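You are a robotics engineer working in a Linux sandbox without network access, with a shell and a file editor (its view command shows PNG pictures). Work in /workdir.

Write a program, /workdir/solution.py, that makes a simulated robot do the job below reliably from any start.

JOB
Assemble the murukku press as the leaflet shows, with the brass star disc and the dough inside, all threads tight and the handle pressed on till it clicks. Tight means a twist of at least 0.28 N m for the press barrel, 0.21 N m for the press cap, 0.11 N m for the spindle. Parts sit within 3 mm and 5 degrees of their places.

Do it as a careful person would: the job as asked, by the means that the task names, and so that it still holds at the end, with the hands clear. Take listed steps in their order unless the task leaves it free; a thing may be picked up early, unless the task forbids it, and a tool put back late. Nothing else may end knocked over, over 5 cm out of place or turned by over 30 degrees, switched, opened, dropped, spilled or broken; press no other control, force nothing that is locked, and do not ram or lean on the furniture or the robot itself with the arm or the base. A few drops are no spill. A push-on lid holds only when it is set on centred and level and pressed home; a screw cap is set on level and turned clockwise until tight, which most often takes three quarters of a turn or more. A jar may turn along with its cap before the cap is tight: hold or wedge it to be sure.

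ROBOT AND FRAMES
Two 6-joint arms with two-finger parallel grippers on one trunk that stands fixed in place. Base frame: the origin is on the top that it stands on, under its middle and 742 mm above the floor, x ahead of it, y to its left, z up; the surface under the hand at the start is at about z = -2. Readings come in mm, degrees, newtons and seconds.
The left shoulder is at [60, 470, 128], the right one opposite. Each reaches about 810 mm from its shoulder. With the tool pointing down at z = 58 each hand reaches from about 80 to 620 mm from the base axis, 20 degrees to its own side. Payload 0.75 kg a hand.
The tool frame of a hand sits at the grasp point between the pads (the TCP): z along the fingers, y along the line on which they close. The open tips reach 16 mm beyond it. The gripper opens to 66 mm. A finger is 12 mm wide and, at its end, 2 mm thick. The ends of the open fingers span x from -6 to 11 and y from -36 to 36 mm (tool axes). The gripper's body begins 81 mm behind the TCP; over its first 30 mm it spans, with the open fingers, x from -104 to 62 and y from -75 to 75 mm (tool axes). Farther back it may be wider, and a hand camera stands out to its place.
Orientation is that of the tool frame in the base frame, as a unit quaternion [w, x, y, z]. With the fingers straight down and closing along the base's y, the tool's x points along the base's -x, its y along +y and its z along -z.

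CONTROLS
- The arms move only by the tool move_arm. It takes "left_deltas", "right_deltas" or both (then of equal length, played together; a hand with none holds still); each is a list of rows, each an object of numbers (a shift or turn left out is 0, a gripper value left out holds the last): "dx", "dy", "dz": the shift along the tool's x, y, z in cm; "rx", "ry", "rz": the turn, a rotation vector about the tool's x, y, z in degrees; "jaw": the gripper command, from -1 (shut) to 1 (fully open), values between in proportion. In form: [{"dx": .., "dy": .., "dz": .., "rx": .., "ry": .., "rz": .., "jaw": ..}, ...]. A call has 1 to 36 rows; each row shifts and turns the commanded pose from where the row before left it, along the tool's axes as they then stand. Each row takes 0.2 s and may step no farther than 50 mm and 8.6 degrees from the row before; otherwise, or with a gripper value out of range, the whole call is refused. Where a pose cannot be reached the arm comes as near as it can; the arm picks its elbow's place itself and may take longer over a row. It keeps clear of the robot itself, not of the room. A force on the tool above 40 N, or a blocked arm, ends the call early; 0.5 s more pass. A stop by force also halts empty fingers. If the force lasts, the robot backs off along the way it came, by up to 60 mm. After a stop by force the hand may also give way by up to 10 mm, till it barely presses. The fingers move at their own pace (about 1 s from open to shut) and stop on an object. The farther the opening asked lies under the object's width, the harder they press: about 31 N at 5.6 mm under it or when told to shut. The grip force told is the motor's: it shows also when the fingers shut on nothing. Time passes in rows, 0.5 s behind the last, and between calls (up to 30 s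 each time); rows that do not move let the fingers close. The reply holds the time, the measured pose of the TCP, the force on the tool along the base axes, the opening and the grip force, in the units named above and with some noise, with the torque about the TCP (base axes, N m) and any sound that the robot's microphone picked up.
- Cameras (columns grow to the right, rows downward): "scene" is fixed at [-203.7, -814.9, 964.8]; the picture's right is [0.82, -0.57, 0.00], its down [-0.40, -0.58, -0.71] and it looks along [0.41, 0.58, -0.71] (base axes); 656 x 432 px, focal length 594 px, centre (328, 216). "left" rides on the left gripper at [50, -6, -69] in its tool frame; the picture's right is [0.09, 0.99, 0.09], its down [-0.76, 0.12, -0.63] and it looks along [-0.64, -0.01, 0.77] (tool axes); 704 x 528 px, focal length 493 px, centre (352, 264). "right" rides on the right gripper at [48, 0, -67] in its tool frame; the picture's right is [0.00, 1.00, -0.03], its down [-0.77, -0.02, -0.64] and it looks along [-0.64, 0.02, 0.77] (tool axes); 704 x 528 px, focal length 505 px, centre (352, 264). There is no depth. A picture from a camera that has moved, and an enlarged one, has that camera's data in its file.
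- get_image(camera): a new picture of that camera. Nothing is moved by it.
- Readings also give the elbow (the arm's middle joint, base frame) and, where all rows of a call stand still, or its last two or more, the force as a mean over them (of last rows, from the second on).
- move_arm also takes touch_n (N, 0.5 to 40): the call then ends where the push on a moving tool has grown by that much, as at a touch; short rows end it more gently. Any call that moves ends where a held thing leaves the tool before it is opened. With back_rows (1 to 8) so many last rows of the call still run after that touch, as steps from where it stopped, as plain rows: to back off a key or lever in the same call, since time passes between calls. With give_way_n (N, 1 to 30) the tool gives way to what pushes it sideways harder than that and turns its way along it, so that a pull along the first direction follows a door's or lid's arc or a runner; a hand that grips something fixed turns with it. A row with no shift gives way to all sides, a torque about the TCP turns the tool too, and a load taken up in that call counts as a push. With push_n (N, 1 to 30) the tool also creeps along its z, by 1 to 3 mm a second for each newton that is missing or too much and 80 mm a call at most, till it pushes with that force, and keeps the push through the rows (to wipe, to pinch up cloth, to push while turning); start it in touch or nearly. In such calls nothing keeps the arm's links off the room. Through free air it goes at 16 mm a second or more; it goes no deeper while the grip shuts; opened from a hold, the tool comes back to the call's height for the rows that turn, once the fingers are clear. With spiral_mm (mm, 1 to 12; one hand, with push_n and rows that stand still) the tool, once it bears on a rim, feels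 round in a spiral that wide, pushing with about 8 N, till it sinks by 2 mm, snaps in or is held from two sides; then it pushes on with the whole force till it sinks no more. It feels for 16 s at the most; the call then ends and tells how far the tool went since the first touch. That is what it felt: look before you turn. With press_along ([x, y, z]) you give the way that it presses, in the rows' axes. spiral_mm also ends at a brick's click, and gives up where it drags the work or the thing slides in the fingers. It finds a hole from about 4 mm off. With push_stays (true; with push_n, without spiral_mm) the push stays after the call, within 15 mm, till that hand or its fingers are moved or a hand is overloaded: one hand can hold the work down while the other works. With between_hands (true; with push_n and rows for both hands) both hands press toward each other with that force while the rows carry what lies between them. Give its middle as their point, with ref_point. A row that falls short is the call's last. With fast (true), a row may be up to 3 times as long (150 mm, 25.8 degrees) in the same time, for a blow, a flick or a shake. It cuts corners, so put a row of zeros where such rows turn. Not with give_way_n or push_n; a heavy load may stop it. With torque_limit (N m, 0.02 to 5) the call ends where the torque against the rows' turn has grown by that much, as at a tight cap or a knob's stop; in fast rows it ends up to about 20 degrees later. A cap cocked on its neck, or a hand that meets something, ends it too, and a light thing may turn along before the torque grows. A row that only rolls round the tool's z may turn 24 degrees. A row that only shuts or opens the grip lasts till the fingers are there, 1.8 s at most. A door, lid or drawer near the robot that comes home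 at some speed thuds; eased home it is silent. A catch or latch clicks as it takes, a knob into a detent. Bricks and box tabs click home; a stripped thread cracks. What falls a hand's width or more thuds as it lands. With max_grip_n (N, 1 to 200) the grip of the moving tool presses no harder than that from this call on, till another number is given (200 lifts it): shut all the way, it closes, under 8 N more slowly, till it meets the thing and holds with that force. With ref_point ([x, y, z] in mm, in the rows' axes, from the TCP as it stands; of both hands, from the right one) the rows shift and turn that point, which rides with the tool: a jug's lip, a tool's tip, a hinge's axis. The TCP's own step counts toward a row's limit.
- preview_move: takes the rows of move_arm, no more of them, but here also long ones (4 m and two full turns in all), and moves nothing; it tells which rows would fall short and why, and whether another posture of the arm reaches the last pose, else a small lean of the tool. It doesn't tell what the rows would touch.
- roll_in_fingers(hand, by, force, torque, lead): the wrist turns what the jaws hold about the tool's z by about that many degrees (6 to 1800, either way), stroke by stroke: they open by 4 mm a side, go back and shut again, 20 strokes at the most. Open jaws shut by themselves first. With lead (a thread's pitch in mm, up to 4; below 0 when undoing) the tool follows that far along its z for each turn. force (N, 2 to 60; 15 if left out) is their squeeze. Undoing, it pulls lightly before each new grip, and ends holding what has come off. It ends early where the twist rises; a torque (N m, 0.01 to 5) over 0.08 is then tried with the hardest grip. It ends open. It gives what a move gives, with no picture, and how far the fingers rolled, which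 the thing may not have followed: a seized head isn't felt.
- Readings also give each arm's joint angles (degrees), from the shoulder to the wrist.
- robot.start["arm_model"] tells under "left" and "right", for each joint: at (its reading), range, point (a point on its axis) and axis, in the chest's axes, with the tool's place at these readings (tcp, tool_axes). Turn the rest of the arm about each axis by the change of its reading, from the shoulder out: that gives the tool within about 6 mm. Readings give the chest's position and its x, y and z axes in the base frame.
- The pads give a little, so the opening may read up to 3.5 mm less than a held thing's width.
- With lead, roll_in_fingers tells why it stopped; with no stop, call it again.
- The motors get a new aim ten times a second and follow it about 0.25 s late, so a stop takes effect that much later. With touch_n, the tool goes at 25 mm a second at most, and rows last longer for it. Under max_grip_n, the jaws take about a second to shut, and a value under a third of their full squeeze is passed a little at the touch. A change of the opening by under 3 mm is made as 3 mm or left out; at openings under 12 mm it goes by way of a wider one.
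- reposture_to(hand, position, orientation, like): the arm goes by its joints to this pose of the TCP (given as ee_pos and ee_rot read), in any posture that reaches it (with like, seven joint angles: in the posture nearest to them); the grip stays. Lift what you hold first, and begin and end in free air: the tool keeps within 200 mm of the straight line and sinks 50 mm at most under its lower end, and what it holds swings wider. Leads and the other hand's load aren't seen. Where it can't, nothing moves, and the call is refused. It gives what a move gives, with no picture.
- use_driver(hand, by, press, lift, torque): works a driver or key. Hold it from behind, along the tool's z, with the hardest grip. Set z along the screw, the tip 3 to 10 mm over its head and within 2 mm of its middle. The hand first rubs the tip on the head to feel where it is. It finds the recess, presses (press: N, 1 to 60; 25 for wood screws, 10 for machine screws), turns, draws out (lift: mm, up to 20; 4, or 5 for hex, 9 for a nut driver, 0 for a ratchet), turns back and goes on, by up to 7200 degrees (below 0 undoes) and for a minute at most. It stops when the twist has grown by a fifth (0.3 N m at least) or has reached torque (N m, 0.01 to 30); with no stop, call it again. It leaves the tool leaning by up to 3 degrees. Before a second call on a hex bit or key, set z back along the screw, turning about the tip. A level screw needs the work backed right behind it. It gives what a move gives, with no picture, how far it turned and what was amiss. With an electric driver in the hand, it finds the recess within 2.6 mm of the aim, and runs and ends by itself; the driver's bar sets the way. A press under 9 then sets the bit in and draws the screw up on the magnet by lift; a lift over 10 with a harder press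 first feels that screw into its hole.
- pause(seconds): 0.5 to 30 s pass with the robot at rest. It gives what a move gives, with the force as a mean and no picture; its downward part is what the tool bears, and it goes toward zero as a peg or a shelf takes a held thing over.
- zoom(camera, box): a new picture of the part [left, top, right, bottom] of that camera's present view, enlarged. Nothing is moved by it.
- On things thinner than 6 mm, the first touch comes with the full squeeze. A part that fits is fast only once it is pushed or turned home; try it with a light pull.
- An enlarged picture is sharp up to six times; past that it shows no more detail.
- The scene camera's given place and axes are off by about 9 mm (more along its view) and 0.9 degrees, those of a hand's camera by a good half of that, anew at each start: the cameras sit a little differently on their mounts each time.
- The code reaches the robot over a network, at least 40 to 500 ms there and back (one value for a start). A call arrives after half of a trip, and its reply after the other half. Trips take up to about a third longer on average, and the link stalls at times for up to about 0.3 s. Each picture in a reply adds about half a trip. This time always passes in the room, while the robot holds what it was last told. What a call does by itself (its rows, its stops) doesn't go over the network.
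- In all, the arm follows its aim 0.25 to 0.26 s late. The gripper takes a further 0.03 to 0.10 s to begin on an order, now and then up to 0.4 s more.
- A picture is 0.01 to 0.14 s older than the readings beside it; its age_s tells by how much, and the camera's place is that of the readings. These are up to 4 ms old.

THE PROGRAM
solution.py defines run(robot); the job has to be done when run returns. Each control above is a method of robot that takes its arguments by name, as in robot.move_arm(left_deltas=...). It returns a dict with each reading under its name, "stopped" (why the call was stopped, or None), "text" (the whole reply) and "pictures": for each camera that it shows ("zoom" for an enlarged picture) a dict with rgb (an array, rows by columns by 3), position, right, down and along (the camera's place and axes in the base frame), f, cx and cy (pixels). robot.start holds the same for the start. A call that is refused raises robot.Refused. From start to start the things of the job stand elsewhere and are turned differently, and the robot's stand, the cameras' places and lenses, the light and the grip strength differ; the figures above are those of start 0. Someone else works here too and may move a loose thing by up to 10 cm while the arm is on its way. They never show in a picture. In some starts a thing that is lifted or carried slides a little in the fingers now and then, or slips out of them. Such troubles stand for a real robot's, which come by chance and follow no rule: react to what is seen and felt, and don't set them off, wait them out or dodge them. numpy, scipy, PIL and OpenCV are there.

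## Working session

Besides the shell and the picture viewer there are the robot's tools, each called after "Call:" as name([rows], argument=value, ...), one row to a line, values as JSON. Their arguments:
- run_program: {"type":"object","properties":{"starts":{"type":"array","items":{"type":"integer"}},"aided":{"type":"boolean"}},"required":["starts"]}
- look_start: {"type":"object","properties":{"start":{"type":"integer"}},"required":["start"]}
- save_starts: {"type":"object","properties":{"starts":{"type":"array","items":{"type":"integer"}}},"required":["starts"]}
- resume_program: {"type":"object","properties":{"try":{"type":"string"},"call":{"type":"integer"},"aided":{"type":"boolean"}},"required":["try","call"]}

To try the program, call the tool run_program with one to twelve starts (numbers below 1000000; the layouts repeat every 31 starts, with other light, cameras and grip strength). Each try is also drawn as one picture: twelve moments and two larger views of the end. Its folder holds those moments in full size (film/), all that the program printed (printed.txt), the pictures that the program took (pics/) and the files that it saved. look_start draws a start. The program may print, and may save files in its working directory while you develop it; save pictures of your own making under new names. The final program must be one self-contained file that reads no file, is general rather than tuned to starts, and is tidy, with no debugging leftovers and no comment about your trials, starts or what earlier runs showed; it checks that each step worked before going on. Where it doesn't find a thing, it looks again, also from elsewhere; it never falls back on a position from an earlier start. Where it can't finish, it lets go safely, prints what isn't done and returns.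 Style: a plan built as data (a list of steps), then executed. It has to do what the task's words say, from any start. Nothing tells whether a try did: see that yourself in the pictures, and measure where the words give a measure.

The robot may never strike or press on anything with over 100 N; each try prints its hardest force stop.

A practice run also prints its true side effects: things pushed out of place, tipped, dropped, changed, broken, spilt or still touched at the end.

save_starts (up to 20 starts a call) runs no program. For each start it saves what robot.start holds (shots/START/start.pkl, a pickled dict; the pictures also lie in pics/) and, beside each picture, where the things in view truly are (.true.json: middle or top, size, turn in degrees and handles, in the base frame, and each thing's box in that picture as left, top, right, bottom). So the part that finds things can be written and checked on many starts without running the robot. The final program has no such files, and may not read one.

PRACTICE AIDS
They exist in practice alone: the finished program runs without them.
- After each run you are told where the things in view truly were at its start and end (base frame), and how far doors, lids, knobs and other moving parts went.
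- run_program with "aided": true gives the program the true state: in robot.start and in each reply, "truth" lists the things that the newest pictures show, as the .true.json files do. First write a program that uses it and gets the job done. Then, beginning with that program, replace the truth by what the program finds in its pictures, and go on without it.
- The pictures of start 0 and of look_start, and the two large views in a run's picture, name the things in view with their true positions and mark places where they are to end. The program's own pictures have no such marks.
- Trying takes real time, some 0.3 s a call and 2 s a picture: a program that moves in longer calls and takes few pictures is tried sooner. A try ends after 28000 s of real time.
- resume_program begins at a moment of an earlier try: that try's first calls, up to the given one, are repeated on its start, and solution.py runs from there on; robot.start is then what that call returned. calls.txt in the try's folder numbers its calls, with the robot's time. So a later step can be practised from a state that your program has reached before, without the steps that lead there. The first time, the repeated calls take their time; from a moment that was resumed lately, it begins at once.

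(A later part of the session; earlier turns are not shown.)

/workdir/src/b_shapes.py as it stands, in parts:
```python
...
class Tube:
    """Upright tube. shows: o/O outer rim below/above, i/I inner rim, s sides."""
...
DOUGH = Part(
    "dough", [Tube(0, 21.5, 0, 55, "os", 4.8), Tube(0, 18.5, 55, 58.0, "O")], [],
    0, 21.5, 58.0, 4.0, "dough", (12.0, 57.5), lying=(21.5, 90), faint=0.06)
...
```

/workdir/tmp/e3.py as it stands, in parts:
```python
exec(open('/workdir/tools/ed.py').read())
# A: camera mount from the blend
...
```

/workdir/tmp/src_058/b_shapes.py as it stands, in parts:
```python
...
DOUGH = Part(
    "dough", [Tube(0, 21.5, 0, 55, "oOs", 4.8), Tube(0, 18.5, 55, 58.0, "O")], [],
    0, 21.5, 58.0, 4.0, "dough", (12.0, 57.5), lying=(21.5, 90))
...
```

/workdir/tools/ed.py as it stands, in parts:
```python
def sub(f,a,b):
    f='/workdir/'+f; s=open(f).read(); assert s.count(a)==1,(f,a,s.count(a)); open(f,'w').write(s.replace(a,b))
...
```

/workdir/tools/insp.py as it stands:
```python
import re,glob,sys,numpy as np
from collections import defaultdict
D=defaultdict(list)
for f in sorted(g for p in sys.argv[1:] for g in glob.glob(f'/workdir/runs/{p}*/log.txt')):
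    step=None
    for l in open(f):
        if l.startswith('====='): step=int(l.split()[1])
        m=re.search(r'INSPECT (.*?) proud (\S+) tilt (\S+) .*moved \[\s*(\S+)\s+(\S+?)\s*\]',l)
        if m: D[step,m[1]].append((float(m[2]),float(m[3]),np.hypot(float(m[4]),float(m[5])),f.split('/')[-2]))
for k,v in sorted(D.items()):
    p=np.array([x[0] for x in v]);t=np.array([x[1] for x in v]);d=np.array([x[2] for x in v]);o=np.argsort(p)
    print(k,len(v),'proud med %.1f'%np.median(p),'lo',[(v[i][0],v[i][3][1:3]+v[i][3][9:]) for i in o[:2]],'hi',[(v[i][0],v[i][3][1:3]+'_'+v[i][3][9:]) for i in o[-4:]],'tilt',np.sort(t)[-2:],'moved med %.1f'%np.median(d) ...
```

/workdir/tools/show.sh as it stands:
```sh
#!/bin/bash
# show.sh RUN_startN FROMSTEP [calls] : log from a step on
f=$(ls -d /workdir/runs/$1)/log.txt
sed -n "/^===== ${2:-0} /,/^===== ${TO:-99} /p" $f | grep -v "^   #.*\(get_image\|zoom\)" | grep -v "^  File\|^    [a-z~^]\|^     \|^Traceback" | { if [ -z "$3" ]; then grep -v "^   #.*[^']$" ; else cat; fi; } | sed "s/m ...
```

Call:
run_program(starts=[84,85,86,87,88,89,90,91,92,93,94,95], aided=true)

```text
start 84: the program ran to its end; ended at 1027 s after 586 calls; force stops 0; side effects: none; picture: runs/062_start84/film.png
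truly, at the start (base frame, mm): press tripod middle [382.0, -92.0, 40.0], turned -153.0 degrees; star disc middle [186.0, 140.0, 12.0], turned 111.0 degrees; dough roll middle [278.0, 287.0, 34.0], turned -40.0 degrees; piston middle [291.0, -304.0, 16.0], turned -90.0 degrees; press barrel middle [309.0, 194.0, 48.0], turned 116.0 degrees; press cap middle [454.0, -249.0, 18.0], turned -21.0 degrees; spindle middle [471.0, -390.0, 56.0], turned 17.0 degrees; wooden handle middle [339.0, -394.0, 13.0], turned -161.0 degrees; disc tray middle [242.0, 215.0, 5.0], turned -74.0 degrees; spindle tray middle [380.0, -330.0, 17.0], turned -75.0 degrees; noodle disc middle [157.0, 245.0, 12.0], turned -74.0 degrees; murukku press leaflet middle [566.0, 29.0, 132.0], turned -77.0 degrees
truly, at the end (base frame, mm): press tripod middle [164.0, -96.0, 40.0], turned -108.0 degrees; dough roll middle [147.0, -89.0, 103.0], turned -37.0 degrees; piston middle [146.0, -90.0, 146.0], turned -47.0 degrees; press barrel middle [146.0, -90.0, 118.0], turned 21.0 degrees; press cap middle [146.0, -90.0, 170.0], turned -6.0 degrees; spindle middle [146.0, -90.0, 211.0], turned -74.0 degrees; wooden handle middle [146.0, -90.0, 260.0], turned -102.0 degrees; spindle tray middle [380.0, -330.0, 17.0], turned -75.0 degrees; disc tray middle [242.0, 215.0, 5.0], turned -74.0 degrees; noodle disc middle [157.0, 245.0, 12.0], turned -74.0 degrees; napkin middle [429.0, -626.0, 22.0], its own corners [[425.0, -608.0, 0.0], [442.0, -726.0, 8.0], [482.0, -733.0, 0.0], [475.0, -495.0, 0.0]], 30% lying open; murukku press leaflet middle [566.0, 29.0, 132.0], turned -77.0 degrees
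ok 586 calls; real 1741 s

start 85: the program ran to its end; ended at 949 s after 598 calls; force stops 0; side effects: none; picture: runs/062_start85/film.png
truly, at the start (base frame, mm): press tripod middle [329.0, -37.0, 35.0], turned -134.0 degrees; star disc middle [198.0, 196.0, 9.0], turned -116.0 degrees; dough roll middle [334.0, 249.0, 29.0], turned -90.0 degrees; piston middle [220.0, -272.0, 12.0], turned -38.0 degrees; press barrel middle [302.0, 180.0, 43.0], turned -163.0 degrees; press cap middle [363.0, -266.0, 13.0], turned 21.0 degrees; spindle middle [374.0, -360.0, 49.0], turned 115.0 degrees; wooden handle middle [252.0, -366.0, 9.0], turned -175.0 degrees; disc tray middle [273.0, 228.0, 1.0], turned -103.0 degrees; murukku press leaflet middle [551.0, 0.0, 128.0], turned -89.0 degrees; noodle disc middle [220.0, 291.0, 9.0], turned -103.0 degrees; spindle tray middle [293.0, -311.0, 13.0], turned -85.0 degrees
truly, at the end (base frame, mm): press tripod middle [177.0, -96.0, 35.0], turned -125.0 degrees; dough roll middle [162.0, -86.0, 95.0], turned -134.0 degrees; press barrel middle [162.0, -85.0, 109.0], turned 4.0 degrees; press cap middle [162.0, -85.0, 159.0], turned -107.0 degrees; spindle middle [162.0, -85.0, 198.0], turned -3.0 degrees; wooden handle middle [162.0, -85.0, 245.0], turned -103.0 degrees; spindle tray middle [293.0, -311.0, 13.0], turned -85.0 degrees; noodle disc middle [220.0, 291.0, 9.0], turned -103.0 degrees; disc tray middle [273.0, 228.0, 1.0], turned -103.0 degrees; napkin middle [274.0, -625.0, 18.0], its own corners [[275.0, -606.0, -4.0], [264.0, -725.0, 4.0], [301.0, -741.0, -4.0], [349.0, -508.0, -4.0]], 30% lying open; murukku press leaflet middle [551.0, 0.0, 128.0], turned -89.0 degrees
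ok 598 calls; real 1627 s

start 86: the program ran to its end; ended at 966 s after 592 calls; force stops 0; side effects: none; picture: runs/062_start86/film.png
truly, at the start (base frame, mm): press tripod middle [361.0, -44.0, 29.0], turned -178.0 degrees; star disc middle [317.0, 146.0, 4.0], turned -94.0 degrees; dough roll middle [440.0, 276.0, 24.0], turned -44.0 degrees; piston middle [251.0, -286.0, 7.0], turned 31.0 degrees; press barrel middle [444.0, 189.0, 38.0], turned 0.0 degrees; press cap middle [416.0, -289.0, 8.0], turned 27.0 degrees; spindle middle [391.0, -403.0, 44.0], turned 27.0 degrees; wooden handle middle [276.0, -365.0, 4.0], turned 165.0 degrees; noodle disc middle [294.0, 243.0, 4.0], turned -77.0 degrees; disc tray middle [374.0, 212.0, -3.0], turned -77.0 degrees; spindle tray middle [333.0, -322.0, 8.0], turned -95.0 degrees; murukku press leaflet middle [626.0, -70.0, 123.0], turned -96.0 degrees
truly, at the end (base frame, mm): press tripod middle [173.0, -88.0, 29.0], turned -117.0 degrees; dough roll middle [157.0, -81.0, 89.0], turned -88.0 degrees; press barrel middle [157.0, -80.0, 103.0], turned -158.0 degrees; press cap middle [157.0, -80.0, 153.0], turned -14.0 degrees; spindle middle [157.0, -80.0, 192.0], turned -56.0 degrees; wooden handle middle [157.0, -80.0, 238.0], turned -104.0 degrees; spindle tray middle [333.0, -322.0, 8.0], turned -95.0 degrees; noodle disc middle [294.0, 243.0, 4.0], turned -77.0 degrees; disc tray middle [374.0, 212.0, -3.0], turned -77.0 degrees; napkin middle [266.0, -620.0, 13.0], its own corners [[269.0, -602.0, -9.0], [244.0, -718.0, -1.0], [279.0, -739.0, -9.0], [356.0, -514.0, -9.0]], 30% lying open; murukku press leaflet middle [626.0, -70.0, 123.0], turned -96.0 degrees
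ok 592 calls; real 1560 s

start 87: the program ran to its end; ended at 1094 s after 627 calls; force stops 0; side effects: none; picture: runs/062_start87/film.png
truly, at the start (base frame, mm): press tripod middle [327.0, -80.0, 31.0], turned -118.0 degrees; star disc middle [196.0, 195.0, 7.0], turned -119.0 degrees; dough roll middle [298.0, 304.0, 25.0], turned -24.0 degrees; piston middle [230.0, -290.0, 8.0], turned 143.0 degrees; press barrel middle [333.0, 202.0, 39.0], turned -7.0 degrees; press cap middle [376.0, -298.0, 10.0], turned -157.0 degrees; spindle middle [365.0, -402.0, 45.0], turned -21.0 degrees; wooden handle middle [240.0, -387.0, 5.0], turned 178.0 degrees; disc tray middle [260.0, 245.0, -1.0], turned -83.0 degrees; spindle tray middle [303.0, -326.0, 9.0], turned -94.0 degrees; murukku press leaflet middle [558.0, 3.0, 125.0], turned -85.0 degrees; noodle disc middle [187.0, 284.0, 7.0], turned -83.0 degrees
truly, at the end (base frame, mm): press tripod middle [175.0, -98.0, 31.0], turned -139.0 degrees; dough roll middle [164.0, -85.0, 89.0], turned -72.0 degrees; press barrel middle [164.0, -84.0, 102.0], turned -26.0 degrees; press cap middle [164.0, -84.0, 151.0], turned -1.0 degrees; spindle middle [164.0, -84.0, 189.0], turned 39.0 degrees; wooden handle middle [164.0, -84.0, 234.0], turned -104.0 degrees; spindle tray middle [303.0, -326.0, 9.0], turned -94.0 degrees; noodle disc middle [187.0, 284.0, 7.0], turned -83.0 degrees; disc tray middle [260.0, 245.0, -1.0], turned -83.0 degrees; napkin middle [312.0, -590.0, 16.0], its own corners [[311.0, -571.0, -7.0], [309.0, -691.0, 1.0], [347.0, -704.0, -7.0], [379.0, -468.0, -7.0]], 30% lying open; murukku press leaflet middle [558.0, 3.0, 125.0], turned -85.0 degrees
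put the dough into the barrel: the dough does not sit right
ok 627 calls; real 1877 s

start 88: the program ran to its end; ended at 1031 s after 677 calls; force stops 0; side effects: none; picture: runs/062_start88/film.png
truly, at the start (base frame, mm): press tripod middle [281.0, -96.0, 33.0], turned 74.0 degrees; star disc middle [235.0, 158.0, 11.0], turned -66.0 degrees; dough roll middle [313.0, 301.0, 28.0], turned -179.0 degrees; piston middle [288.0, -303.0, 12.0], turned -118.0 degrees; press barrel middle [333.0, 226.0, 41.0], turned 61.0 degrees; press cap middle [394.0, -353.0, 14.0], turned -121.0 degrees; spindle middle [412.0, -410.0, 47.0], turned 20.0 degrees; wooden handle middle [317.0, -407.0, 10.0], turned 135.0 degrees; disc tray middle [274.0, 232.0, 4.0], turned -62.0 degrees; noodle disc middle [189.0, 243.0, 11.0], turned -62.0 degrees; spindle tray middle [348.0, -379.0, 13.0], turned -93.0 degrees; murukku press leaflet middle [575.0, -32.0, 130.0], turned -82.0 degrees
truly, at the end (base frame, mm): press tripod middle [151.0, -86.0, 33.0], turned 89.0 degrees; dough roll middle [170.0, -85.0, 87.0], turned 86.0 degrees; press barrel middle [168.0, -86.0, 101.0], turned 145.0 degrees; press cap middle [168.0, -86.0, 146.0], turned 176.0 degrees; spindle middle [168.0, -86.0, 179.0], turned 110.0 degrees; wooden handle middle [168.0, -86.0, 222.0], turned -105.0 degrees; spindle tray middle [348.0, -379.0, 13.0], turned -93.0 degrees; disc tray middle [275.0, 233.0, 4.0], turned -62.0 degrees; noodle disc middle [190.0, 245.0, 11.0], turned -62.0 degrees; napkin middle [360.0, -625.0, 20.0], its own corners [[358.0, -607.0, -2.0], [362.0, -726.0, 6.0], [401.0, -737.0, -2.0], [420.0, -500.0, -2.0]], 30% lying open; murukku press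 leaflet middle [575.0, -32.0, 130.0], turned -82.0 degrees
screw the spindle tight: stopped in row 2 (right hand): the held thing left the tool; the commanded pose is now the measured one
ok 677 calls; real 1768 s

start 89: the program ran to its end; ended at 992 s after 540 calls; force stops 0; side effects: none; picture: runs/062_start89/film.png
truly, at the start (base frame, mm): press tripod middle [355.0, -61.0, 36.0], turned 1.0 degrees; star disc middle [184.0, 109.0, 10.0], turned 122.0 degrees; dough roll middle [246.0, 257.0, 31.0], turned 106.0 degrees; piston middle [263.0, -279.0, 13.0], turned -135.0 degrees; press barrel middle [286.0, 152.0, 45.0], turned 159.0 degrees; press cap middle [397.0, -267.0, 14.0], turned 32.0 degrees; spindle middle [422.0, -370.0, 52.0], turned -17.0 degrees; wooden handle middle [315.0, -358.0, 10.0], turned -91.0 degrees; disc tray middle [225.0, 179.0, 2.0], turned -66.0 degrees; noodle disc middle [143.0, 200.0, 10.0], turned -66.0 degrees; murukku press leaflet middle [548.0, -16.0, 129.0], turned -78.0 degrees; spindle tray middle [338.0, -320.0, 14.0], turned -85.0 degrees
truly, at the end (base frame, mm): press tripod middle [134.0, -72.0, 36.0], turned 66.0 degrees; dough roll middle [152.0, -81.0, 98.0], turned 18.0 degrees; press barrel middle [152.0, -80.0, 113.0], turned -87.0 degrees; press cap middle [152.0, -80.0, 164.0], turned -95.0 degrees; spindle middle [152.0, -80.0, 205.0], turned -120.0 degrees; wooden handle middle [152.0, -80.0, 253.0], turned -103.0 degrees; spindle tray middle [338.0, -320.0, 14.0], turned -85.0 degrees; disc tray middle [225.0, 179.0, 2.0], turned -66.0 degrees; noodle disc middle [143.0, 201.0, 10.0], turned -66.0 degrees; napkin middle [375.0, -634.0, 19.0], its own corners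 [[372.0, -615.0, -3.0], [384.0, -734.0, 4.0], [423.0, -743.0, -3.0], [427.0, -505.0, -3.0]], 30% lying open; murukku press leaflet middle [548.0, -16.0, 129.0], turned -78.0 degrees
lay the piston on the dough: the piston has been moved
ok 540 calls; real 1640 s

start 90: the program ran to its end; ended at 1118 s after 637 calls; force stops 0; side effects: none; picture: runs/062_start90/film.png
truly, at the start (base frame, mm): press tripod middle [352.0, -25.0, 40.0], turned -10.0 degrees; star disc middle [254.0, 177.0, 12.0], turned 95.0 degrees; dough roll middle [373.0, 271.0, 34.0], turned -42.0 degrees; press barrel middle [402.0, 165.0, 48.0], turned 23.0 degrees; press cap middle [365.0, -276.0, 18.0], turned -6.0 degrees; spindle middle [378.0, -369.0, 56.0], turned 134.0 degrees; wooden handle middle [266.0, -345.0, 13.0], turned -15.0 degrees; disc tray middle [325.0, 223.0, 5.0], turned -91.0 degrees; noodle disc middle [256.0, 275.0, 12.0], turned -91.0 degrees; spindle tray middle [303.0, -304.0, 17.0], turned -95.0 degrees; murukku press leaflet middle [583.0, -61.0, 131.0], turned -88.0 degrees
truly, at the end (base frame, mm): press tripod middle [149.0, -78.0, 40.0], turned 8.0 degrees; dough roll middle [152.0, -98.0, 104.0], turned -92.0 degrees; press barrel middle [152.0, -97.0, 118.0], turned 110.0 degrees; press cap middle [152.0, -97.0, 171.0], turned -168.0 degrees; spindle middle [152.0, -97.0, 213.0], turned -18.0 degrees; wooden handle middle [152.0, -97.0, 262.0], turned 76.0 degrees; spindle tray middle [302.0, -304.0, 17.0], turned -95.0 degrees; noodle disc middle [256.0, 275.0, 12.0], turned -91.0 degrees; disc tray middle [325.0, 223.0, 5.0], turned -91.0 degrees; napkin middle [304.0, -599.0, 22.0], its own corners [[305.0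, -580.0, -1.0], [295.0, -699.0, 7.0], [332.0, -715.0, -1.0], [379.0, -482.0, -1.0]], 30% lying open; murukku press leaflet middle [583.0, -61.0, 131.0], turned -88.0 degrees
ok 637 calls; real 1798 s

start 91: the program ran to its end; ended at 1070 s after 529 calls; force stops 0; side effects: none; picture: runs/062_start91/film.png
truly, at the start (base frame, mm): press tripod middle [309.0, -99.0, 38.0], turned 154.0 degrees; star disc middle [298.0, 147.0, 9.0], turned 55.0 degrees; dough roll middle [432.0, 254.0, 31.0], turned 145.0 degrees; piston middle [213.0, -340.0, 14.0], turned -101.0 degrees; press barrel middle [434.0, 123.0, 46.0], turned 147.0 degrees; press cap middle [370.0, -290.0, 15.0], turned -39.0 degrees; spindle middle [432.0, -384.0, 53.0], turned 113.0 degrees; wooden handle middle [296.0, -410.0, 10.0], turned -170.0 degrees; disc tray middle [365.0, 196.0, 2.0], turned -94.0 degrees; noodle disc middle [303.0, 250.0, 9.0], turned -94.0 degrees; murukku press leaflet middle [616.0, -141.0, 129.0], turned -89.0 degrees; spindle tray middle [323.0, -362.0, 15.0], turned -76.0 degrees
truly, at the end (base frame, mm): press tripod middle [128.0, -96.0, 38.0], turned 113.0 degrees; dough roll middle [146.0, -89.0, 100.0], turned 89.0 degrees; press barrel middle [146.0, -88.0, 115.0], turned -175.0 degrees; press cap middle [146.0, -88.0, 168.0], turned 83.0 degrees; spindle middle [146.0, -88.0, 209.0], turned 109.0 degrees; wooden handle middle [146.0, -88.0, 258.0], turned -102.0 degrees; spindle tray middle [323.0, -362.0, 15.0], turned -76.0 degrees; noodle disc middle [303.0, 250.0, 9.0], turned -94.0 degrees; disc tray middle [365.0, 196.0, 2.0], turned -94.0 degrees; napkin middle [313.0, -673.0, 19.0], its own corners [[314.0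, -654.0, -3.0], [299.0, -773.0, 5.0], [335.0, -790.0, -3.0], [393.0, -559.0, -3.0]], 30% lying open; murukku press leaflet middle [616.0, -141.0, 129.0], turned -89.0 degrees
ok 529 calls; real 1691 s

start 92: the program ran to its end; ended at 1009 s after 581 calls; force stops 0; side effects: none; picture: runs/062_start92/film.png
truly, at the start (base frame, mm): press tripod middle [305.0, -48.0, 40.0], turned 28.0 degrees; dough roll middle [313.0, 256.0, 34.0], turned 109.0 degrees; piston middle [207.0, -270.0, 16.0], turned 137.0 degrees; press barrel middle [324.0, 155.0, 48.0], turned 176.0 degrees; press cap middle [365.0, -251.0, 18.0], turned -164.0 degrees; spindle middle [403.0, -367.0, 55.0], turned -121.0 degrees; wooden handle middle [263.0, -390.0, 13.0], turned 155.0 degrees; murukku press leaflet middle [552.0, -13.0, 132.0], turned -80.0 degrees; disc tray middle [233.0, 211.0, 5.0], turned -81.0 degrees; spindle tray middle [316.0, -320.0, 17.0], turned -82.0 degrees
truly, at the end (base frame, mm): press tripod middle [148.0, -65.0, 40.0], turned -7.0 degrees; dough roll middle [147.0, -83.0, 103.0], turned 61.0 degrees; press barrel middle [146.0, -83.0, 117.0], turned -22.0 degrees; press cap middle [146.0, -83.0, 169.0], turned 15.0 degrees; wooden handle middle [146.0, -83.0, 259.0], turned -101.0 degrees; spindle tray middle [315.0, -320.0, 17.0], turned -82.0 degrees; disc tray middle [233.0, 211.0, 5.0], turned -81.0 degrees; napkin middle [353.0, -624.0, 22.0], its own corners [[351.0, -605.0, 0.0], [358.0, -724.0, 7.0], [397.0, -734.0, 0.0], [410.0, -497.0, 0.0]], 30% lying open; murukku press leaflet middle [552.0, -13.0, 132.0], turned -80.0 degrees
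ok 581 calls; real 1718 s

start 93: the program ran to its end; ended at 1194 s after 665 calls; force stops 1, the hardest at 46 N; side effects: none; picture: runs/062_start93/film.png
truly, at the start (base frame, mm): press tripod middle [327.0, -34.0, 33.0], turned -82.0 degrees; star disc middle [309.0, 179.0, 12.0], turned -117.0 degrees; dough roll middle [423.0, 260.0, 29.0], turned 95.0 degrees; piston middle [220.0, -301.0, 13.0], turned 76.0 degrees; press barrel middle [435.0, 182.0, 41.0], turned 63.0 degrees; press cap middle [393.0, -322.0, 14.0], turned 6.0 degrees; spindle middle [354.0, -408.0, 47.0], turned 29.0 degrees; wooden handle middle [257.0, -385.0, 10.0], turned 164.0 degrees; disc tray middle [380.0, 222.0, 4.0], turned -97.0 degrees; noodle disc middle [316.0, 280.0, 12.0], turned -97.0 degrees; murukku press leaflet middle [626.0, -109.0, 130.0], turned -94.0 degrees; spindle tray middle [303.0, -367.0, 13.0], turned -97.0 degrees
truly, at the end (base frame, mm): press tripod middle [154.0, -88.0, 33.0], turned 175.0 degrees; dough roll middle [155.0, -73.0, 87.0], turned -12.0 degrees; press barrel middle [156.0, -71.0, 101.0], turned 139.0 degrees; press cap middle [156.0, -71.0, 146.0], turned -132.0 degrees; spindle middle [156.0, -71.0, 181.0], turned -171.0 degrees; wooden handle middle [156.0, -71.0, 223.0], turned -103.0 degrees; noodle disc middle [319.0, 282.0, 12.0], turned -97.0 degrees; spindle tray middle [303.0, -367.0, 13.0], turned -97.0 degrees; disc tray middle [382.0, 223.0, 4.0], turned -97.0 degrees; napkin middle [293.0, -615.0, 21.0], its own corners [[296.0, -596.0, -2.0], [274.0, -713.0, 6.0], [309.0, -733.0, -2.0], [380.0, -505.0, -2.0]], 30% lying open; murukku press leaflet middle [626.0, -109.0, 130.0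], turned -94.0 degrees
stand the tripod within reach: the tripod has been moved
put the dough into the barrel: the dough does not sit right
put the dough into the barrel: stopped in row 10 (right hand): the force on the tool passed its limit at 46 N (the readings are fr
put the dough into the barrel: the dough has been moved
screw the spindle tight: the fingers have missed the spindle
ok 665 calls; real 1939 s

start 94: the program ran to its end; ended at 933 s after 543 calls; force stops 0; side effects: none; picture: runs/062_start94/film.png
truly, at the start (base frame, mm): press tripod middle [355.0, -84.0, 38.0], turned -176.0 degrees; star disc middle [206.0, 141.0, 11.0], turned -94.0 degrees; dough roll middle [324.0, 274.0, 32.0], turned 118.0 degrees; piston middle [262.0, -307.0, 14.0], turned 114.0 degrees; press barrel middle [358.0, 149.0, 46.0], turned -129.0 degrees; press cap middle [396.0, -261.0, 15.0], turned -37.0 degrees; spindle middle [422.0, -353.0, 53.0], turned -115.0 degrees; wooden handle middle [325.0, -392.0, 10.0], turned -136.0 degrees; disc tray middle [262.0, 205.0, 3.0], turned -77.0 degrees; noodle disc middle [181.0, 241.0, 11.0], turned -77.0 degrees; murukku press leaflet middle [573.0, -53.0, 129.0], turned -79.0 degrees; spindle tray middle [332.0, -344.0, 15.0], turned -72.0 degrees
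truly, at the end (base frame, mm): press tripod middle [164.0, -95.0, 38.0], turned -108.0 degrees; dough roll middle [148.0, -90.0, 100.0], turned 82.0 degrees; piston middle [146.0, -89.0, 144.0], turned 158.0 degrees; press barrel middle [146.0, -89.0, 115.0], turned -110.0 degrees; press cap middle [146.0, -89.0, 167.0], turned 44.0 degrees; spindle middle [146.0, -89.0, 209.0], turned 150.0 degrees; wooden handle middle [146.0, -89.0, 258.0], turned -103.0 degrees; spindle tray middle [332.0, -344.0, 15.0], turned -72.0 degrees; noodle disc middle [181.0, 241.0, 11.0], turned -77.0 degrees; disc tray middle [262.0, 205.0, 3.0], turned -77.0 degrees; napkin middle [404.0, -633.0, 19.0], its own corners [[401.0, -614.0, -3.0], [415.0, -733.0, 5.0], [454.0, -741.0, -3.0], [454.0, -503.0, -3.0]], 30% lying open; murukku press leaflet middle [573.0, -53.0, 129.0], turned -79.0 degrees
put the dough into the barrel: the dough does not sit right
ok 543 calls; real 1581 s

start 95: the program ran to its end; ended at 1239 s after 690 calls; force stops 0; side effects: none; picture: runs/062_start95/film.png
truly, at the start (base frame, mm): press tripod middle [351.0, -43.0, 29.0], turned -161.0 degrees; star disc middle [242.0, 211.0, 5.0], turned 101.0 degrees; dough roll middle [367.0, 288.0, 24.0], turned 29.0 degrees; piston middle [285.0, -291.0, 7.0], turned 103.0 degrees; press barrel middle [366.0, 183.0, 37.0], turned -47.0 degrees; press cap middle [419.0, -227.0, 9.0], turned 124.0 degrees; spindle middle [458.0, -344.0, 44.0], turned -40.0 degrees; wooden handle middle [320.0, -383.0, 4.0], turned -164.0 degrees; disc tray middle [315.0, 259.0, -2.0], turned -93.0 degrees; noodle disc middle [243.0, 313.0, 5.0], turned -93.0 degrees; murukku press leaflet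 middle [604.0, 23.0, 124.0], turned -84.0 degrees; spindle tray middle [373.0, -309.0, 8.0], turned -76.0 degrees
truly, at the end (base frame, mm): press tripod middle [175.0, -104.0, 29.0], turned -115.0 degrees; dough roll middle [160.0, -99.0, 88.0], turned -19.0 degrees; piston middle [158.0, -97.0, 128.0], turned 116.0 degrees; press barrel middle [159.0, -96.0, 101.0], turned -100.0 degrees; press cap middle [159.0, -96.0, 150.0], turned -174.0 degrees; spindle middle [159.0, -96.0, 188.0], turned 24.0 degrees; wooden handle middle [159.0, -96.0, 233.0], turned -104.0 degrees; noodle disc middle [243.0, 313.0, 5.0], turned -93.0 degrees; disc tray middle [315.0, 259.0, -2.0], turned -93.0 degrees; spindle tray middle [372.0, -309.0, 8.0], turned -77.0 degrees; napkin middle [359.0, -570.0, 14.0], its own corners [[359.0, -552.0, -8.0], [357.0, -671.0, 0.0], [395.0, -684.0, -8.0], [426.0, -448.0, -8.0]], 30% lying open
lay the star disc into the ring: the press has been moved
set the barrel into the ring: stopped in row 4 (left hand): the held thing left the tool; the commanded pose is now the measured o
put the dough into the barrel: the dough does not sit right
put the dough into the barrel: the dough has been moved
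put the dough into the barrel: the fingers have missed the dough
put the dough into the barrel: stopped in row 7 (right hand): the held thing left the tool; the commanded pose is now the measured
set the handle on the spindle: stopped in row 5 (right hand): the held thing left the tool; the commanded pose is now the measured
set the handle on the spindle: stopped in row 5 (right hand): the held thing left the tool; the commanded pose is now the measured
ok 690 calls; real 1967 s
```

```bash
cd /workdir && for s in 87 93 94 95; do echo $s; W=150 TO=6 tools/show.sh 062_start$s 5 | grep -B1 "INSPECT" | grep -v "^--" | cut -c1-140; done; python tools/insp.py 062 | cut -c1-230; python tools/insp.py 050 051 057| grep dough | cut -c1-230
```

```text
87
 seen barrel:0.91/0.9 dough:0.93/0.4 | cost 407.3 s .980 table -6.8 new [] .9s
 INSPECT dough proud 18.65 tilt 1.9 [161.14 -94.5 78.56] moved [-.65 -5.61] vs truth (([-6.49, -7.2 , 17.54]), 0) tripod yaw -137.0
 seen barrel:0.92/0.9 dough:0.90/0.6 | cost 416.1 s .980 table -6.7 new [] .8s
 INSPECT dough proud 1.52 tilt .6 [162.98 -90.53 61.54] moved [1.25 -1.52] vs truth (([-3.99, -2.2 , .54]), 0) tripod yaw -137.0
93
 seen barrel:0.94/0.9 dough:0.93/0.4 | cost 280.8 s .922 table -2.3 new [] .8s
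 INSPECT dough proud 19.62 tilt 1.6 [166.43 -83.12 80.12] moved [-1.68 -5.11] vs truth (([-5.99, -7.83, 19.11]), 0) tripod yaw -126.0
 seen barrel:0.92/0.9 dough:0.98/0.4 | cost 312.4 s .922 table -2.1 new ['dough'] 1.7s
 INSPECT dough proud 19.69 tilt 1.8 [166.84 -83.49 80.35] moved [-1.34 -5.66] vs truth (([-5.61, -8.25, 19.33]), 0) tripod yaw -126.0
 seen barrel:0.92/0.9 dough:0.87/0.4 | cost 347.6 s .922 table -2.0 new ['dough'] 2.1s
 INSPECT dough proud 24.12 tilt 2.5 [165.31 -83.21 84.84] moved [-2.82 -5.2 ] vs truth (([-7.74, -7.91, 23.82]), 0) tripod yaw -127.0
 seen barrel:0.90/0.9 dough:0.89/0.6 | cost 328.6 s .922 table -2.0 new [] .6s
 INSPECT dough proud 1.15 tilt .3 [168.79 -78.57 61.88] moved [1.53 9.19] vs truth (([-3.13, -2.41, .88]), 0) tripod yaw -127.0
94
 seen barrel:0.92/0.9 dough:0.89/0.6 | cost 261.3 s 1.062 table -2.3 new [] .7s
 INSPECT dough proud 17.86 tilt .7 [148.28 -96.01 87.92] moved [-.42 -8.75] vs truth (([0.61, -6.96, 17.92]), 0) tripod yaw -108.0
 seen barrel:0.98/0.7 dough:0.96/0.6 | cost 283.6 s 1.062 table -2.1 new ['dough'] 1.6s
 INSPECT dough proud 13.98 tilt 1.2 [150.1 -92.35 84.17] moved [1.27 -4.93] vs truth (([1.77, -3.85, 14.16]), 0) tripod yaw -108.0
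95
 seen barrel:0.96/0.9 dough:0.88/0.8 | cost 508.5 s .983 table -8.5 new [] .7s
 INSPECT dough proud 15.23 tilt 1.8 [157.97 -90.4 73.69] moved [-.9 -3.91] vs truth (([1.28, .04, 14.67]), 0) tripod yaw -114.0
 seen barrel:0.93/0.8 dough:0.96/0.5 | cost 539.6 s .983 table -8.4 new ['dough'] 1.9s
 INSPECT dough proud 15.84 tilt 2.1 [155.8 -90.25 74.42] moved [-2.98 -3.88] vs truth (([-1.27, .61, 15.4 ]), 0) tripod yaw -114.0
 seen barrel:0.94/0.9 dough:0.95/0.4 | cost 560.1 s .983 table -8.3 new ['dough'] 2.2s
 INSPECT dough proud 15.21 tilt 1.6 [155.32 -90.25 73.88] moved [-.35 -2.9 ] vs truth (([-1.47, .49, 14.87]), 0) tripod yaw -114.0
 seen barrel:0.96/0.8 dough:0.89/0.8 | cost 566.0 s .983 table -8.3 new [] .7s
 INSPECT dough proud 1.07 tilt 1.1 [160.39 -92.81 59.73] moved [1.36 -6.57] vs truth (([2.94, 2.32, .72]), 0) tripod yaw -114.0
(1, 'tripod') 12 proud med -0.3 lo [(-1.36, '6292'), (-1.06, '6294')] hi [(-0.08, '62_84'), (-0.08, '62_95'), (0.23, '62_88'), (0.3, '62_87')] tilt [0.5 0.5] moved med 2.8 [4.2 4.4 6.3]
(2, 'star disc') 12 proud med 1.1 lo [(0.3, '6294'), (0.68, '6286')] hi [(1.48, '62_84'), (1.52, '62_88'), (1.66, '62_87'), (1.78, '62_95')] tilt [1.1 1.1] moved med 1.2 [1.5 1.6 1.7]
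(3, 'barrel') 12 proud med -0.2 lo [(-1.54, '6294'), (-1.42, '6289')] hi [(0.48, '62_84'), (0.69, '62_85'), (0.94, '62_92'), (1.02, '62_88')] tilt [0.7 0.7] moved med 0.6 [0.9 1.2 1.5]
(4, 'barrel') 12 proud med 0.8 lo [(0.2, '6294'), (0.49, '6292')] hi [(1.06, '62_88'), (1.16, '62_85'), (1.17, '62_87'), (1.18, '62_95')] tilt [0.3 0.4] moved med 0.9 [1.7 1.9 2.3]
(5, 'dough') 20 proud med 14.0 lo [(0.33, '6286'), (0.39, '6289')] hi [(18.65, '62_87'), (19.62, '62_93'), (19.69, '62_93'), (24.12, '62_93')] tilt [2.5 2.7] moved med 4.5 [6.7 8.8 9.3]
(6, 'piston') 12 proud med 0.4 lo [(-0.12, '6294'), (0.06, '6293')] hi [(0.56, '62_88'), (0.62, '62_85'), (0.66, '62_87'), (0.83, '62_95')] tilt [0.4 0.5] moved med 0.5 [0.8 0.8 0.9]
(7, 'cap') 12 proud med 0.4 lo [(-0.55, '6294'), (-0.54, '6289')] hi [(0.85, '62_86'), (1.02, '62_92'), (1.22, '62_85'), (1.51, '62_88')] tilt [0.5 0.7] moved med 0.6 [1.2 1.2 1.3]
(8, 'cap') 12 proud med 0.0 lo [(-0.86, '6294'), (-0.72, '6289')] hi [(0.18, '62_87'), (0.23, '62_85'), (0.27, '62_90'), (0.62, '62_91')] tilt [0.6 0.8] moved med 0.7 [0.8 0.9 0.9]
(9, 'spindle') 12 proud med -3.6 lo [(-5.89, '6291'), (-5.66, '6295')] hi [(0.04, '62_88'), (0.6, '62_84'), (0.75, '62_85'), (1.87, '62_90')] tilt [0.4 0.5] moved med 0.6 [0.9 1.6 5.3]
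(10, 'spindle') 14 proud med 0.6 lo [(-0.87, '6288'), (-0.77, '6293')] hi [(0.83, '62_85'), (0.88, '62_89'), (1.02, '62_91'), (1.22, '62_95')] tilt [0.6 0.6] moved med 0.9 [ 3.9 11.9 34.3]
(11, 'handle') 12 proud med 1.3 lo [(-0.83, '6288'), (-0.77, '6294')] hi [(1.41, '62_87'), (1.62, '62_89'), (1.68, '62_95'), (1.77, '62_84')] tilt [1.9 2.1] moved med 0.4 [0.5 0.6 1. ]
(12, 'handle') 12 proud med 1.2 lo [(-1.08, '6288'), (0.12, '6293')] hi [(1.64, '62_87'), (1.71, '62_89'), (1.73, '62_95'), (1.85, '62_84')] tilt [2.  2.1] moved med 0.6 [0.9 0.9 1. ]
(5, 'dough') 35 proud med 2.5 lo [(0.8, '5767'), (0.93, '5142')] hi [(3.22, '51_46'), (3.25, '50_4'), (3.42, '50_38'), (6.99, '51_41')] tilt [8.1 8.2] moved med 2.5 [6.1 6.8 6.9]
```

```bash
cd /workdir && cat > /tmp/e.py <<'EOF'
exec(open('tools/ed.py').read())
sub('src/b_shapes.py', '''Tube(0, 21.5, 0, 55, "os", 4.8)''', '''Tube(0, 21.5, 0, 55, "oOs", 4.8)''')
EOF
python /tmp/e.py; for s in 88 93; do echo $s; W=170 TO=11 tools/show.sh 062_start$s 10 | grep -v settled| cut -c1-160; done
```

```text
88
===== 10 screw the spindle tight
 STROKE False -161..146 [169.78 -74.48 232.36] [0.75 -.72 -4.38] 21.1 m.06 .06 .06 .04 .05 .05 .04 .09 .07 .03 .08 .05
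 BETWEEN spindle [0.48 -.44 .36] q .87 n 70 in tool [0.68 .6 11.9 ]
 STROKE False -154..153 [170.29 -75.46 230.83] [0.3 .2 -4.18] 21.1 .04 .03 .03 .05 .02 .00 .04 .04 .02 .07 .06
 BETWEEN spindle [0.18 .11 .53] q .83 n 70 in tool [0.26 .14 14.38]
 STROKE False -162..145 [170.32 -75.54 226.42] [0.13 .1 -4.08] 21.1 .03 .04 .07 .03 .04 .06 .03 .06 .05 .09 .04
 BETWEEN spindle [0.15 .33 1.14] q .83 n 70 in tool [-.35 1.07 13.75]
 STROKE False -154..153 [170.25 -75.26 222.09] [0.2 .12 -4.49] 21.1 .02 .06 .05 .05 .01 .05 .06 .09 .05 .04 .03
 BETWEEN spindle [0.16 -.09 1.16] q .84 n 70 in tool [0.14 .49 13.17]
 STROKE False -162..145 [170. -75.63 218.91] [0.79 -.3 -4.33] 21.1 .06 .06 .06 .03 .06 .06 .08 .08 .03 .06 .12
 BETWEEN spindle [-.65 -1.62 -.74] q .87 n 70 in tool [-.5 -.18 15.41]
 MOVED press tripod [162.0, -87.0, 33.0] [162.0, -90.0, 34.0] 0
 MOVED star disc [175.0, -77.0, 60.0] [176.0, -80.0, 60.0] 0
 MOVED press tripod [163.0, -91.0, 33.0] [158.0, -90.0, 34.0] 1
 MOVED star disc [176.0, -81.0, 60.0] [173.0, -81.0, 60.0] 1
 MOVED dough roll [177.0, -79.0, 87.0] [174.0, -78.0, 87.0] 1
 MOVED piston [177.0, -81.0, 124.0] [174.0, -81.0, 124.0] 1
 MOVED press barrel [176.0, -81.0, 101.0] [173.0, -81.0, 101.0] 1
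 MOVED press cap [176.0, -81.0, 146.0] [173.0, -80.0, 147.0] 1
 MOVED press tripod [158.0, -90.0, 34.0] [151.0, -87.0, 35.0] 2
 MOVED star disc [173.0, -81.0, 60.0] [167.0, -79.0, 61.0] 2
 MOVED dough roll [174.0, -78.0, 87.0] [169.0, -76.0, 88.0] 2
 MOVED piston [174.0, -81.0, 124.0] [169.0, -79.0, 124.0] 2
 MOVED press barrel [173.0, -81.0, 101.0] [168.0, -78.0, 102.0] 2
 MOVED press cap [173.0, -80.0, 147.0] [169.0, -78.0, 147.0] 2
 MOVED spindle [174.0, -80.0, 180.0] [170.0, -77.0, 181.0] 2
 STROKE False -155..-72 [171.41 -78.94 216.1 ] [-.85 -.62 -2.15] 19.8 .10 .13 .17
 MOVED piston [169.0, -79.0, 124.0] [169.0, -80.0, 127.0] 2
 MOVED piston [169.0, -80.0, 127.0] [166.0, -81.0, 124.0] 0
 MOVED press barrel [168.0, -79.0, 102.0] [165.0, -81.0, 101.0] 0
 MOVED press cap [169.0, -79.0, 149.0] [165.0, -81.0, 147.0] 0
 MOVED spindle [170.0, -78.0, 183.0] [165.0, -81.0, 180.0] 0
 BETWEEN spindle [-.18 -.61 -. ] q .19 n 68 in tool [-1.66 -2.46 14.13]
 MOVED piston [166.0, -81.0, 124.0] [166.0, -84.0, 126.0] 1
 MOVED spindle [165.0, -81.0, 180.0] [166.0, -84.0, 182.0] 1
 MOVED piston [166.0, -83.0, 124.0] [165.0, -87.0, 125.0] 2
 MOVED press barrel [165.0, -82.0, 101.0] [165.0, -85.0, 102.0] 2
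 MOVED press cap [165.0, -83.0, 147.0] [165.0, -87.0, 148.0] 2
 MOVED spindle [165.0, -84.0, 180.0] [165.0, -88.0, 181.0] 2
!! screw the spindle tight: stopped in row 2 (right hand): the held thing left the tool; the commanded pose is now the measured one
 MOVED dough roll [166.0, -81.0, 89.0] [167.0, -78.0, 87.0] 0
 MOVED piston [165.0, -85.0, 126.0] [166.0, -82.0, 124.0] 0
 MOVED press barrel [165.0, -84.0, 102.0] [166.0, -81.0, 101.0] 0
 MOVED press cap [165.0, -85.0, 148.0] [166.0, -81.0, 147.0] 0
 MOVED spindle [165.0, -86.0, 182.0] [166.0, -81.0, 180.0] 0
 seen spindle:0.92/1.0 | cost 313.3 s .923 table -2.6 new [] .9s
 seen spindle:0.90/1.0 | cost 313.3 s .923 table -2.6 new [] .6s
 INSPECT spindle proud -.87 tilt .5 [160.23 -81.18 135.28] moved [-9.85 -6.69] vs truth (([-5.53, .15, .27]), 0) tripod yaw 115.0
 TURNED press barrel -2.0 at 609 twists ['m0.21', '0.31']
 MOVED press tripod [149.0, -90.0, 33.0] [147.0, -87.0, 33.0] 0
 MOVED dough roll [167.0, -81.0, 87.0] [164.0, -81.0, 87.0] 0
 MOVED piston [165.0, -85.0, 123.0] [162.0, -84.0, 125.0] 0
 MOVED press tripod [145.0, -86.0, 33.0] [147.0, -82.0, 33.0] 0
 MOVED dough roll [163.0, -81.0, 87.0] [166.0, -80.0, 88.0] 0
 MOVED press barrel [161.0, -83.0, 101.0] [164.0, -82.0, 101.0] 0
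 MOVED press cap [161.0, -83.0, 147.0] [164.0, -82.0, 148.0] 0
 STROKE False -156..-37 [161.1 -81.6 215.6] [-2.97 -.1 -11.82] 18.9 m.09 .27 m.09 .30 m.21 .31 m.07 .26 m.05 .14 .18 .10 .07
 BETWEEN spindle [0.29 -.84 -.87] q .80 n 70 in tool [0.66 -.41 3.07]
 MOVED piston [165.0, -84.0, 126.0] [166.0, -85.0, 123.0] 0
 STROKE True -157..-130 [160.95 -82.71 218.04] [1.77 -.3 -2.38] 21.1 .31 m.24
 seen cap:0.86/0.7 spindle:0.95/1.0 | cost 315.1 s .923 table -2.6 new [] .6s
 INSPECT spindle proud -.61 tilt .5 [162.41 -86.62 135.53] moved [1. -3.76] vs truth (([-4.98, -.37, .53]), 0) tripod yaw 89.0
== checkpoint s10 631 real 1661 s
===== 11 set the handle on the spindle
93
===== 10 screw the spindle tight
 STROKE False -163..144 [169.81 -79.76 231.66] [0.14 -.04 -4.14] 21.0 m.01 .00 .01 .04 .02 .04 .04 .04 .05 -.00 .03 .04
 BETWEEN spindle [0.26 .32 .06] q .83 n 70 in tool [0.1 .01 15.41]
 STROKE False -156..152 [170.6 -78.78 227.41] [-1.07 -.38 -3.82] 21.0 .03 .06 .09 -.00 .03 .03 .03 .05 .05 .05 .03
 BETWEEN spindle [0.18 -.69 .09] q .89 n 70 in tool [-1.22 .03 15.64]
 STROKE False -163..144 [169.65 -80.26 224.78] [0.87 -.54 -3.75] 21.0 .05 .05 .03 .06 .04 .03 .02 .02 .05 .06 .01
 BETWEEN spindle [0.31 . .71] q .83 n 71 in tool [0.41 .14 16.85]
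 MOVED star disc [175.0, -81.0, 60.0] [174.0, -84.0, 60.0] 0
 MOVED press tripod [185.0, -94.0, 34.0] [179.0, -94.0, 34.0] 1
 MOVED star disc [174.0, -84.0, 60.0] [169.0, -82.0, 61.0] 1
 MOVED dough roll [174.0, -84.0, 88.0] [169.0, -83.0, 88.0] 1
 MOVED piston [173.0, -83.0, 124.0] [169.0, -82.0, 125.0] 1
 MOVED press barrel [173.0, -83.0, 101.0] [169.0, -81.0, 101.0] 1
 MOVED press cap [173.0, -82.0, 146.0] [169.0, -81.0, 147.0] 1
 MOVED spindle [173.0, -82.0, 181.0] [169.0, -81.0, 181.0] 1
 MOVED press tripod [179.0, -94.0, 34.0] [176.0, -94.0, 34.0] 1
 MOVED press barrel [169.0, -81.0, 101.0] [166.0, -81.0, 101.0] 1
 MOVED press tripod [175.0, -96.0, 35.0] [169.0, -95.0, 35.0] 2
 MOVED star disc [166.0, -84.0, 61.0] [162.0, -82.0, 62.0] 2
 MOVED dough roll [167.0, -83.0, 89.0] [163.0, -82.0, 89.0] 2
 MOVED press barrel [166.0, -82.0, 102.0] [163.0, -81.0, 102.0] 2
 MOVED press tripod [169.0, -96.0, 35.0] [163.0, -95.0, 36.0] 4
 MOVED star disc [162.0, -83.0, 62.0] [158.0, -81.0, 63.0] 4
 MOVED dough roll [163.0, -83.0, 90.0] [160.0, -81.0, 90.0] 4
 MOVED piston [164.0, -82.0, 127.0] [161.0, -81.0, 127.0] 4
 MOVED press barrel [163.0, -82.0, 103.0] [160.0, -80.0, 104.0] 4
 MOVED press tripod [163.0, -95.0, 36.0] [158.0, -92.0, 36.0] 5
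 MOVED star disc [158.0, -81.0, 63.0] [155.0, -78.0, 64.0] 5
 MOVED dough roll [160.0, -81.0, 90.0] [157.0, -79.0, 91.0] 5
 TURNED press barrel -2.0 at 572 twists ['0.12', '0.22']
 MOVED press tripod [157.0, -94.0, 37.0] [153.0, -91.0, 37.0] 6
 MOVED star disc [155.0, -80.0, 64.0] [153.0, -77.0, 65.0] 6
 MOVED press tripod [153.0, -91.0, 37.0] [149.0, -88.0, 38.0] 7
 MOVED star disc [153.0, -77.0, 65.0] [151.0, -74.0, 65.0] 7
 MOVED dough roll [155.0, -78.0, 92.0] [154.0, -75.0, 93.0] 7
 MOVED press barrel [156.0, -77.0, 105.0] [155.0, -74.0, 106.0] 7
 MOVED press tripod [149.0, -88.0, 38.0] [146.0, -85.0, 38.0] 8
 MOVED star disc [151.0, -74.0, 65.0] [150.0, -71.0, 66.0] 8
 MOVED press tripod [146.0, -85.0, 38.0] [144.0, -81.0, 39.0] 8
 MOVED star disc [150.0, -71.0, 66.0] [149.0, -68.0, 66.0] 8
 MOVED dough roll [152.0, -73.0, 93.0] [152.0, -70.0, 93.0] 8
 MOVED press tripod [144.0, -81.0, 39.0] [144.0, -78.0, 39.0] 9
 STROKE False -156..144 [169.72 -81.69 219.48] [-4.54 .19 -9.16] 19.6 .03 .01 .04 .06 .02 .15 .08 .09 .17 m.01 .10 .18 m.09 .19 m.06 .12 .22 m.02 .14 .14 .12 .1
 MOVED press tripod [144.0, -80.0, 39.0] [140.0, -80.0, 33.0] 0
 MOVED star disc [150.0, -67.0, 66.0] [142.0, -65.0, 60.0] 0
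 MOVED dough roll [153.0, -69.0, 94.0] [142.0, -65.0, 87.0] 0
 MOVED piston [157.0, -71.0, 131.0] [142.0, -64.0, 124.0] 0
 MOVED press barrel [155.0, -69.0, 107.0] [143.0, -64.0, 101.0] 0
 MOVED press cap [161.0, -73.0, 153.0] [143.0, -64.0, 146.0] 0
 MOVED spindle [165.0, -76.0, 187.0] [143.0, -64.0, 181.0] 0
 BETWEEN spindle [0.38 1.23 -.01] q .04 n 72 in tool [-2.19 5.93 8.21]
 MOVED press tripod [140.0, -80.0, 33.0] [137.0, -81.0, 36.0] 5
 MOVED star disc [142.0, -65.0, 60.0] [137.0, -67.0, 63.0] 5
 MOVED dough roll [142.0, -65.0, 87.0] [135.0, -68.0, 90.0] 5
 MOVED piston [142.0, -64.0, 124.0] [132.0, -68.0, 127.0] 5
 MOVED press barrel [143.0, -64.0, 101.0] [134.0, -67.0, 104.0] 5
 MOVED press cap [143.0, -64.0, 146.0] [131.0, -68.0, 149.0] 5
 MOVED spindle [143.0, -64.0, 181.0] [128.0, -69.0, 184.0] 5
 MOVED dough roll [135.0, -67.0, 91.0] [138.0, -66.0, 90.0] 3
 MOVED piston [132.0, -68.0, 128.0] [136.0, -66.0, 128.0] 3
 MOVED press barrel [135.0, -66.0, 104.0] [138.0, -65.0, 103.0] 3
 MOVED press cap [132.0, -68.0, 150.0] [136.0, -66.0, 149.0] 3
 MOVED spindle [129.0, -69.0, 184.0] [135.0, -67.0, 184.0] 3
 MOVED dough roll [138.0, -66.0, 90.0] [142.0, -65.0, 87.0] 0
 MOVED piston [136.0, -66.0, 128.0] [142.0, -64.0, 124.0] 0
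 MOVED press barrel [138.0, -65.0, 103.0] [142.0, -64.0, 101.0] 0
 MOVED press cap [136.0, -66.0, 149.0] [142.0, -64.0, 146.0] 0
 MOVED spindle [135.0, -67.0, 184.0] [142.0, -64.0, 181.0] 0
!! screw the spindle tight: the fingers have missed the spindle
 seen spindle:0.82/1.0 | cost 354.0 s .921 table -1.8 new [] 2.0s
 seen cap:0.87/0.6 spindle:0.84/1.0 | cost 353.7 s .921 table -1.8 new [] 1.8s
 seen cap:0.92/0.6 spindle:0.89/1.0 | cost 356.0 s .921 table -1.8 new [] .7s
 INSPECT spindle proud -.29 tilt .1 [138.45 -66.17 136.4 ] moved [-31.65 13.22] vs truth (([-3.44, -2.13, 1.4 ]), 0) tripod yaw 171.0
 seen tripod:0.85/1.0 cap:0.91/0.7 | cost 358.0 s .922 table -1.9 new [] 7.0s
 MOVED press tripod [140.0, -80.0, 33.0] [155.0, -83.0, 33.0] 0
 MOVED star disc [142.0, -65.0, 60.0] [156.0, -68.0, 60.0] 0
 MOVED dough roll [142.0, -65.0, 87.0] [156.0, -68.0, 87.0] 0
 MOVED piston [142.0, -64.0, 124.0] [155.0, -67.0, 124.0] 0
 MOVED press barrel [142.0, -64.0, 101.0] [156.0, -66.0, 101.0] 0
 MOVED press cap [142.0, -64.0, 146.0] [156.0, -66.0, 146.0] 0
 MOVED spindle [142.0, -64.0, 181.0] [156.0, -66.0, 181.0] 0
 seen cap:0.82/0.6 spindle:0.85/1.0 | cost 357.0 s .922 table -1.9 new [] 1.1s
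 STROKE True -152..-125 [151.83 -69.89 212.5 ] [1.45 -.67 -.77] 21.0 m.05 .26 m.24
 seen cap:0.86/0.6 spindle:0.89/1.0 | cost 357.1 s .922 table -1.9 new [] .7s
 INSPECT spindle proud -.77 tilt .2 [152.38 -73.41 135.89] moved [-.3 -3.4] vs truth (([-3.75, -2.37, .89]), 0) tripod yaw 175.0
== checkpoint s10 625 real 1842 s
===== 11 set the handle on the spindle
```

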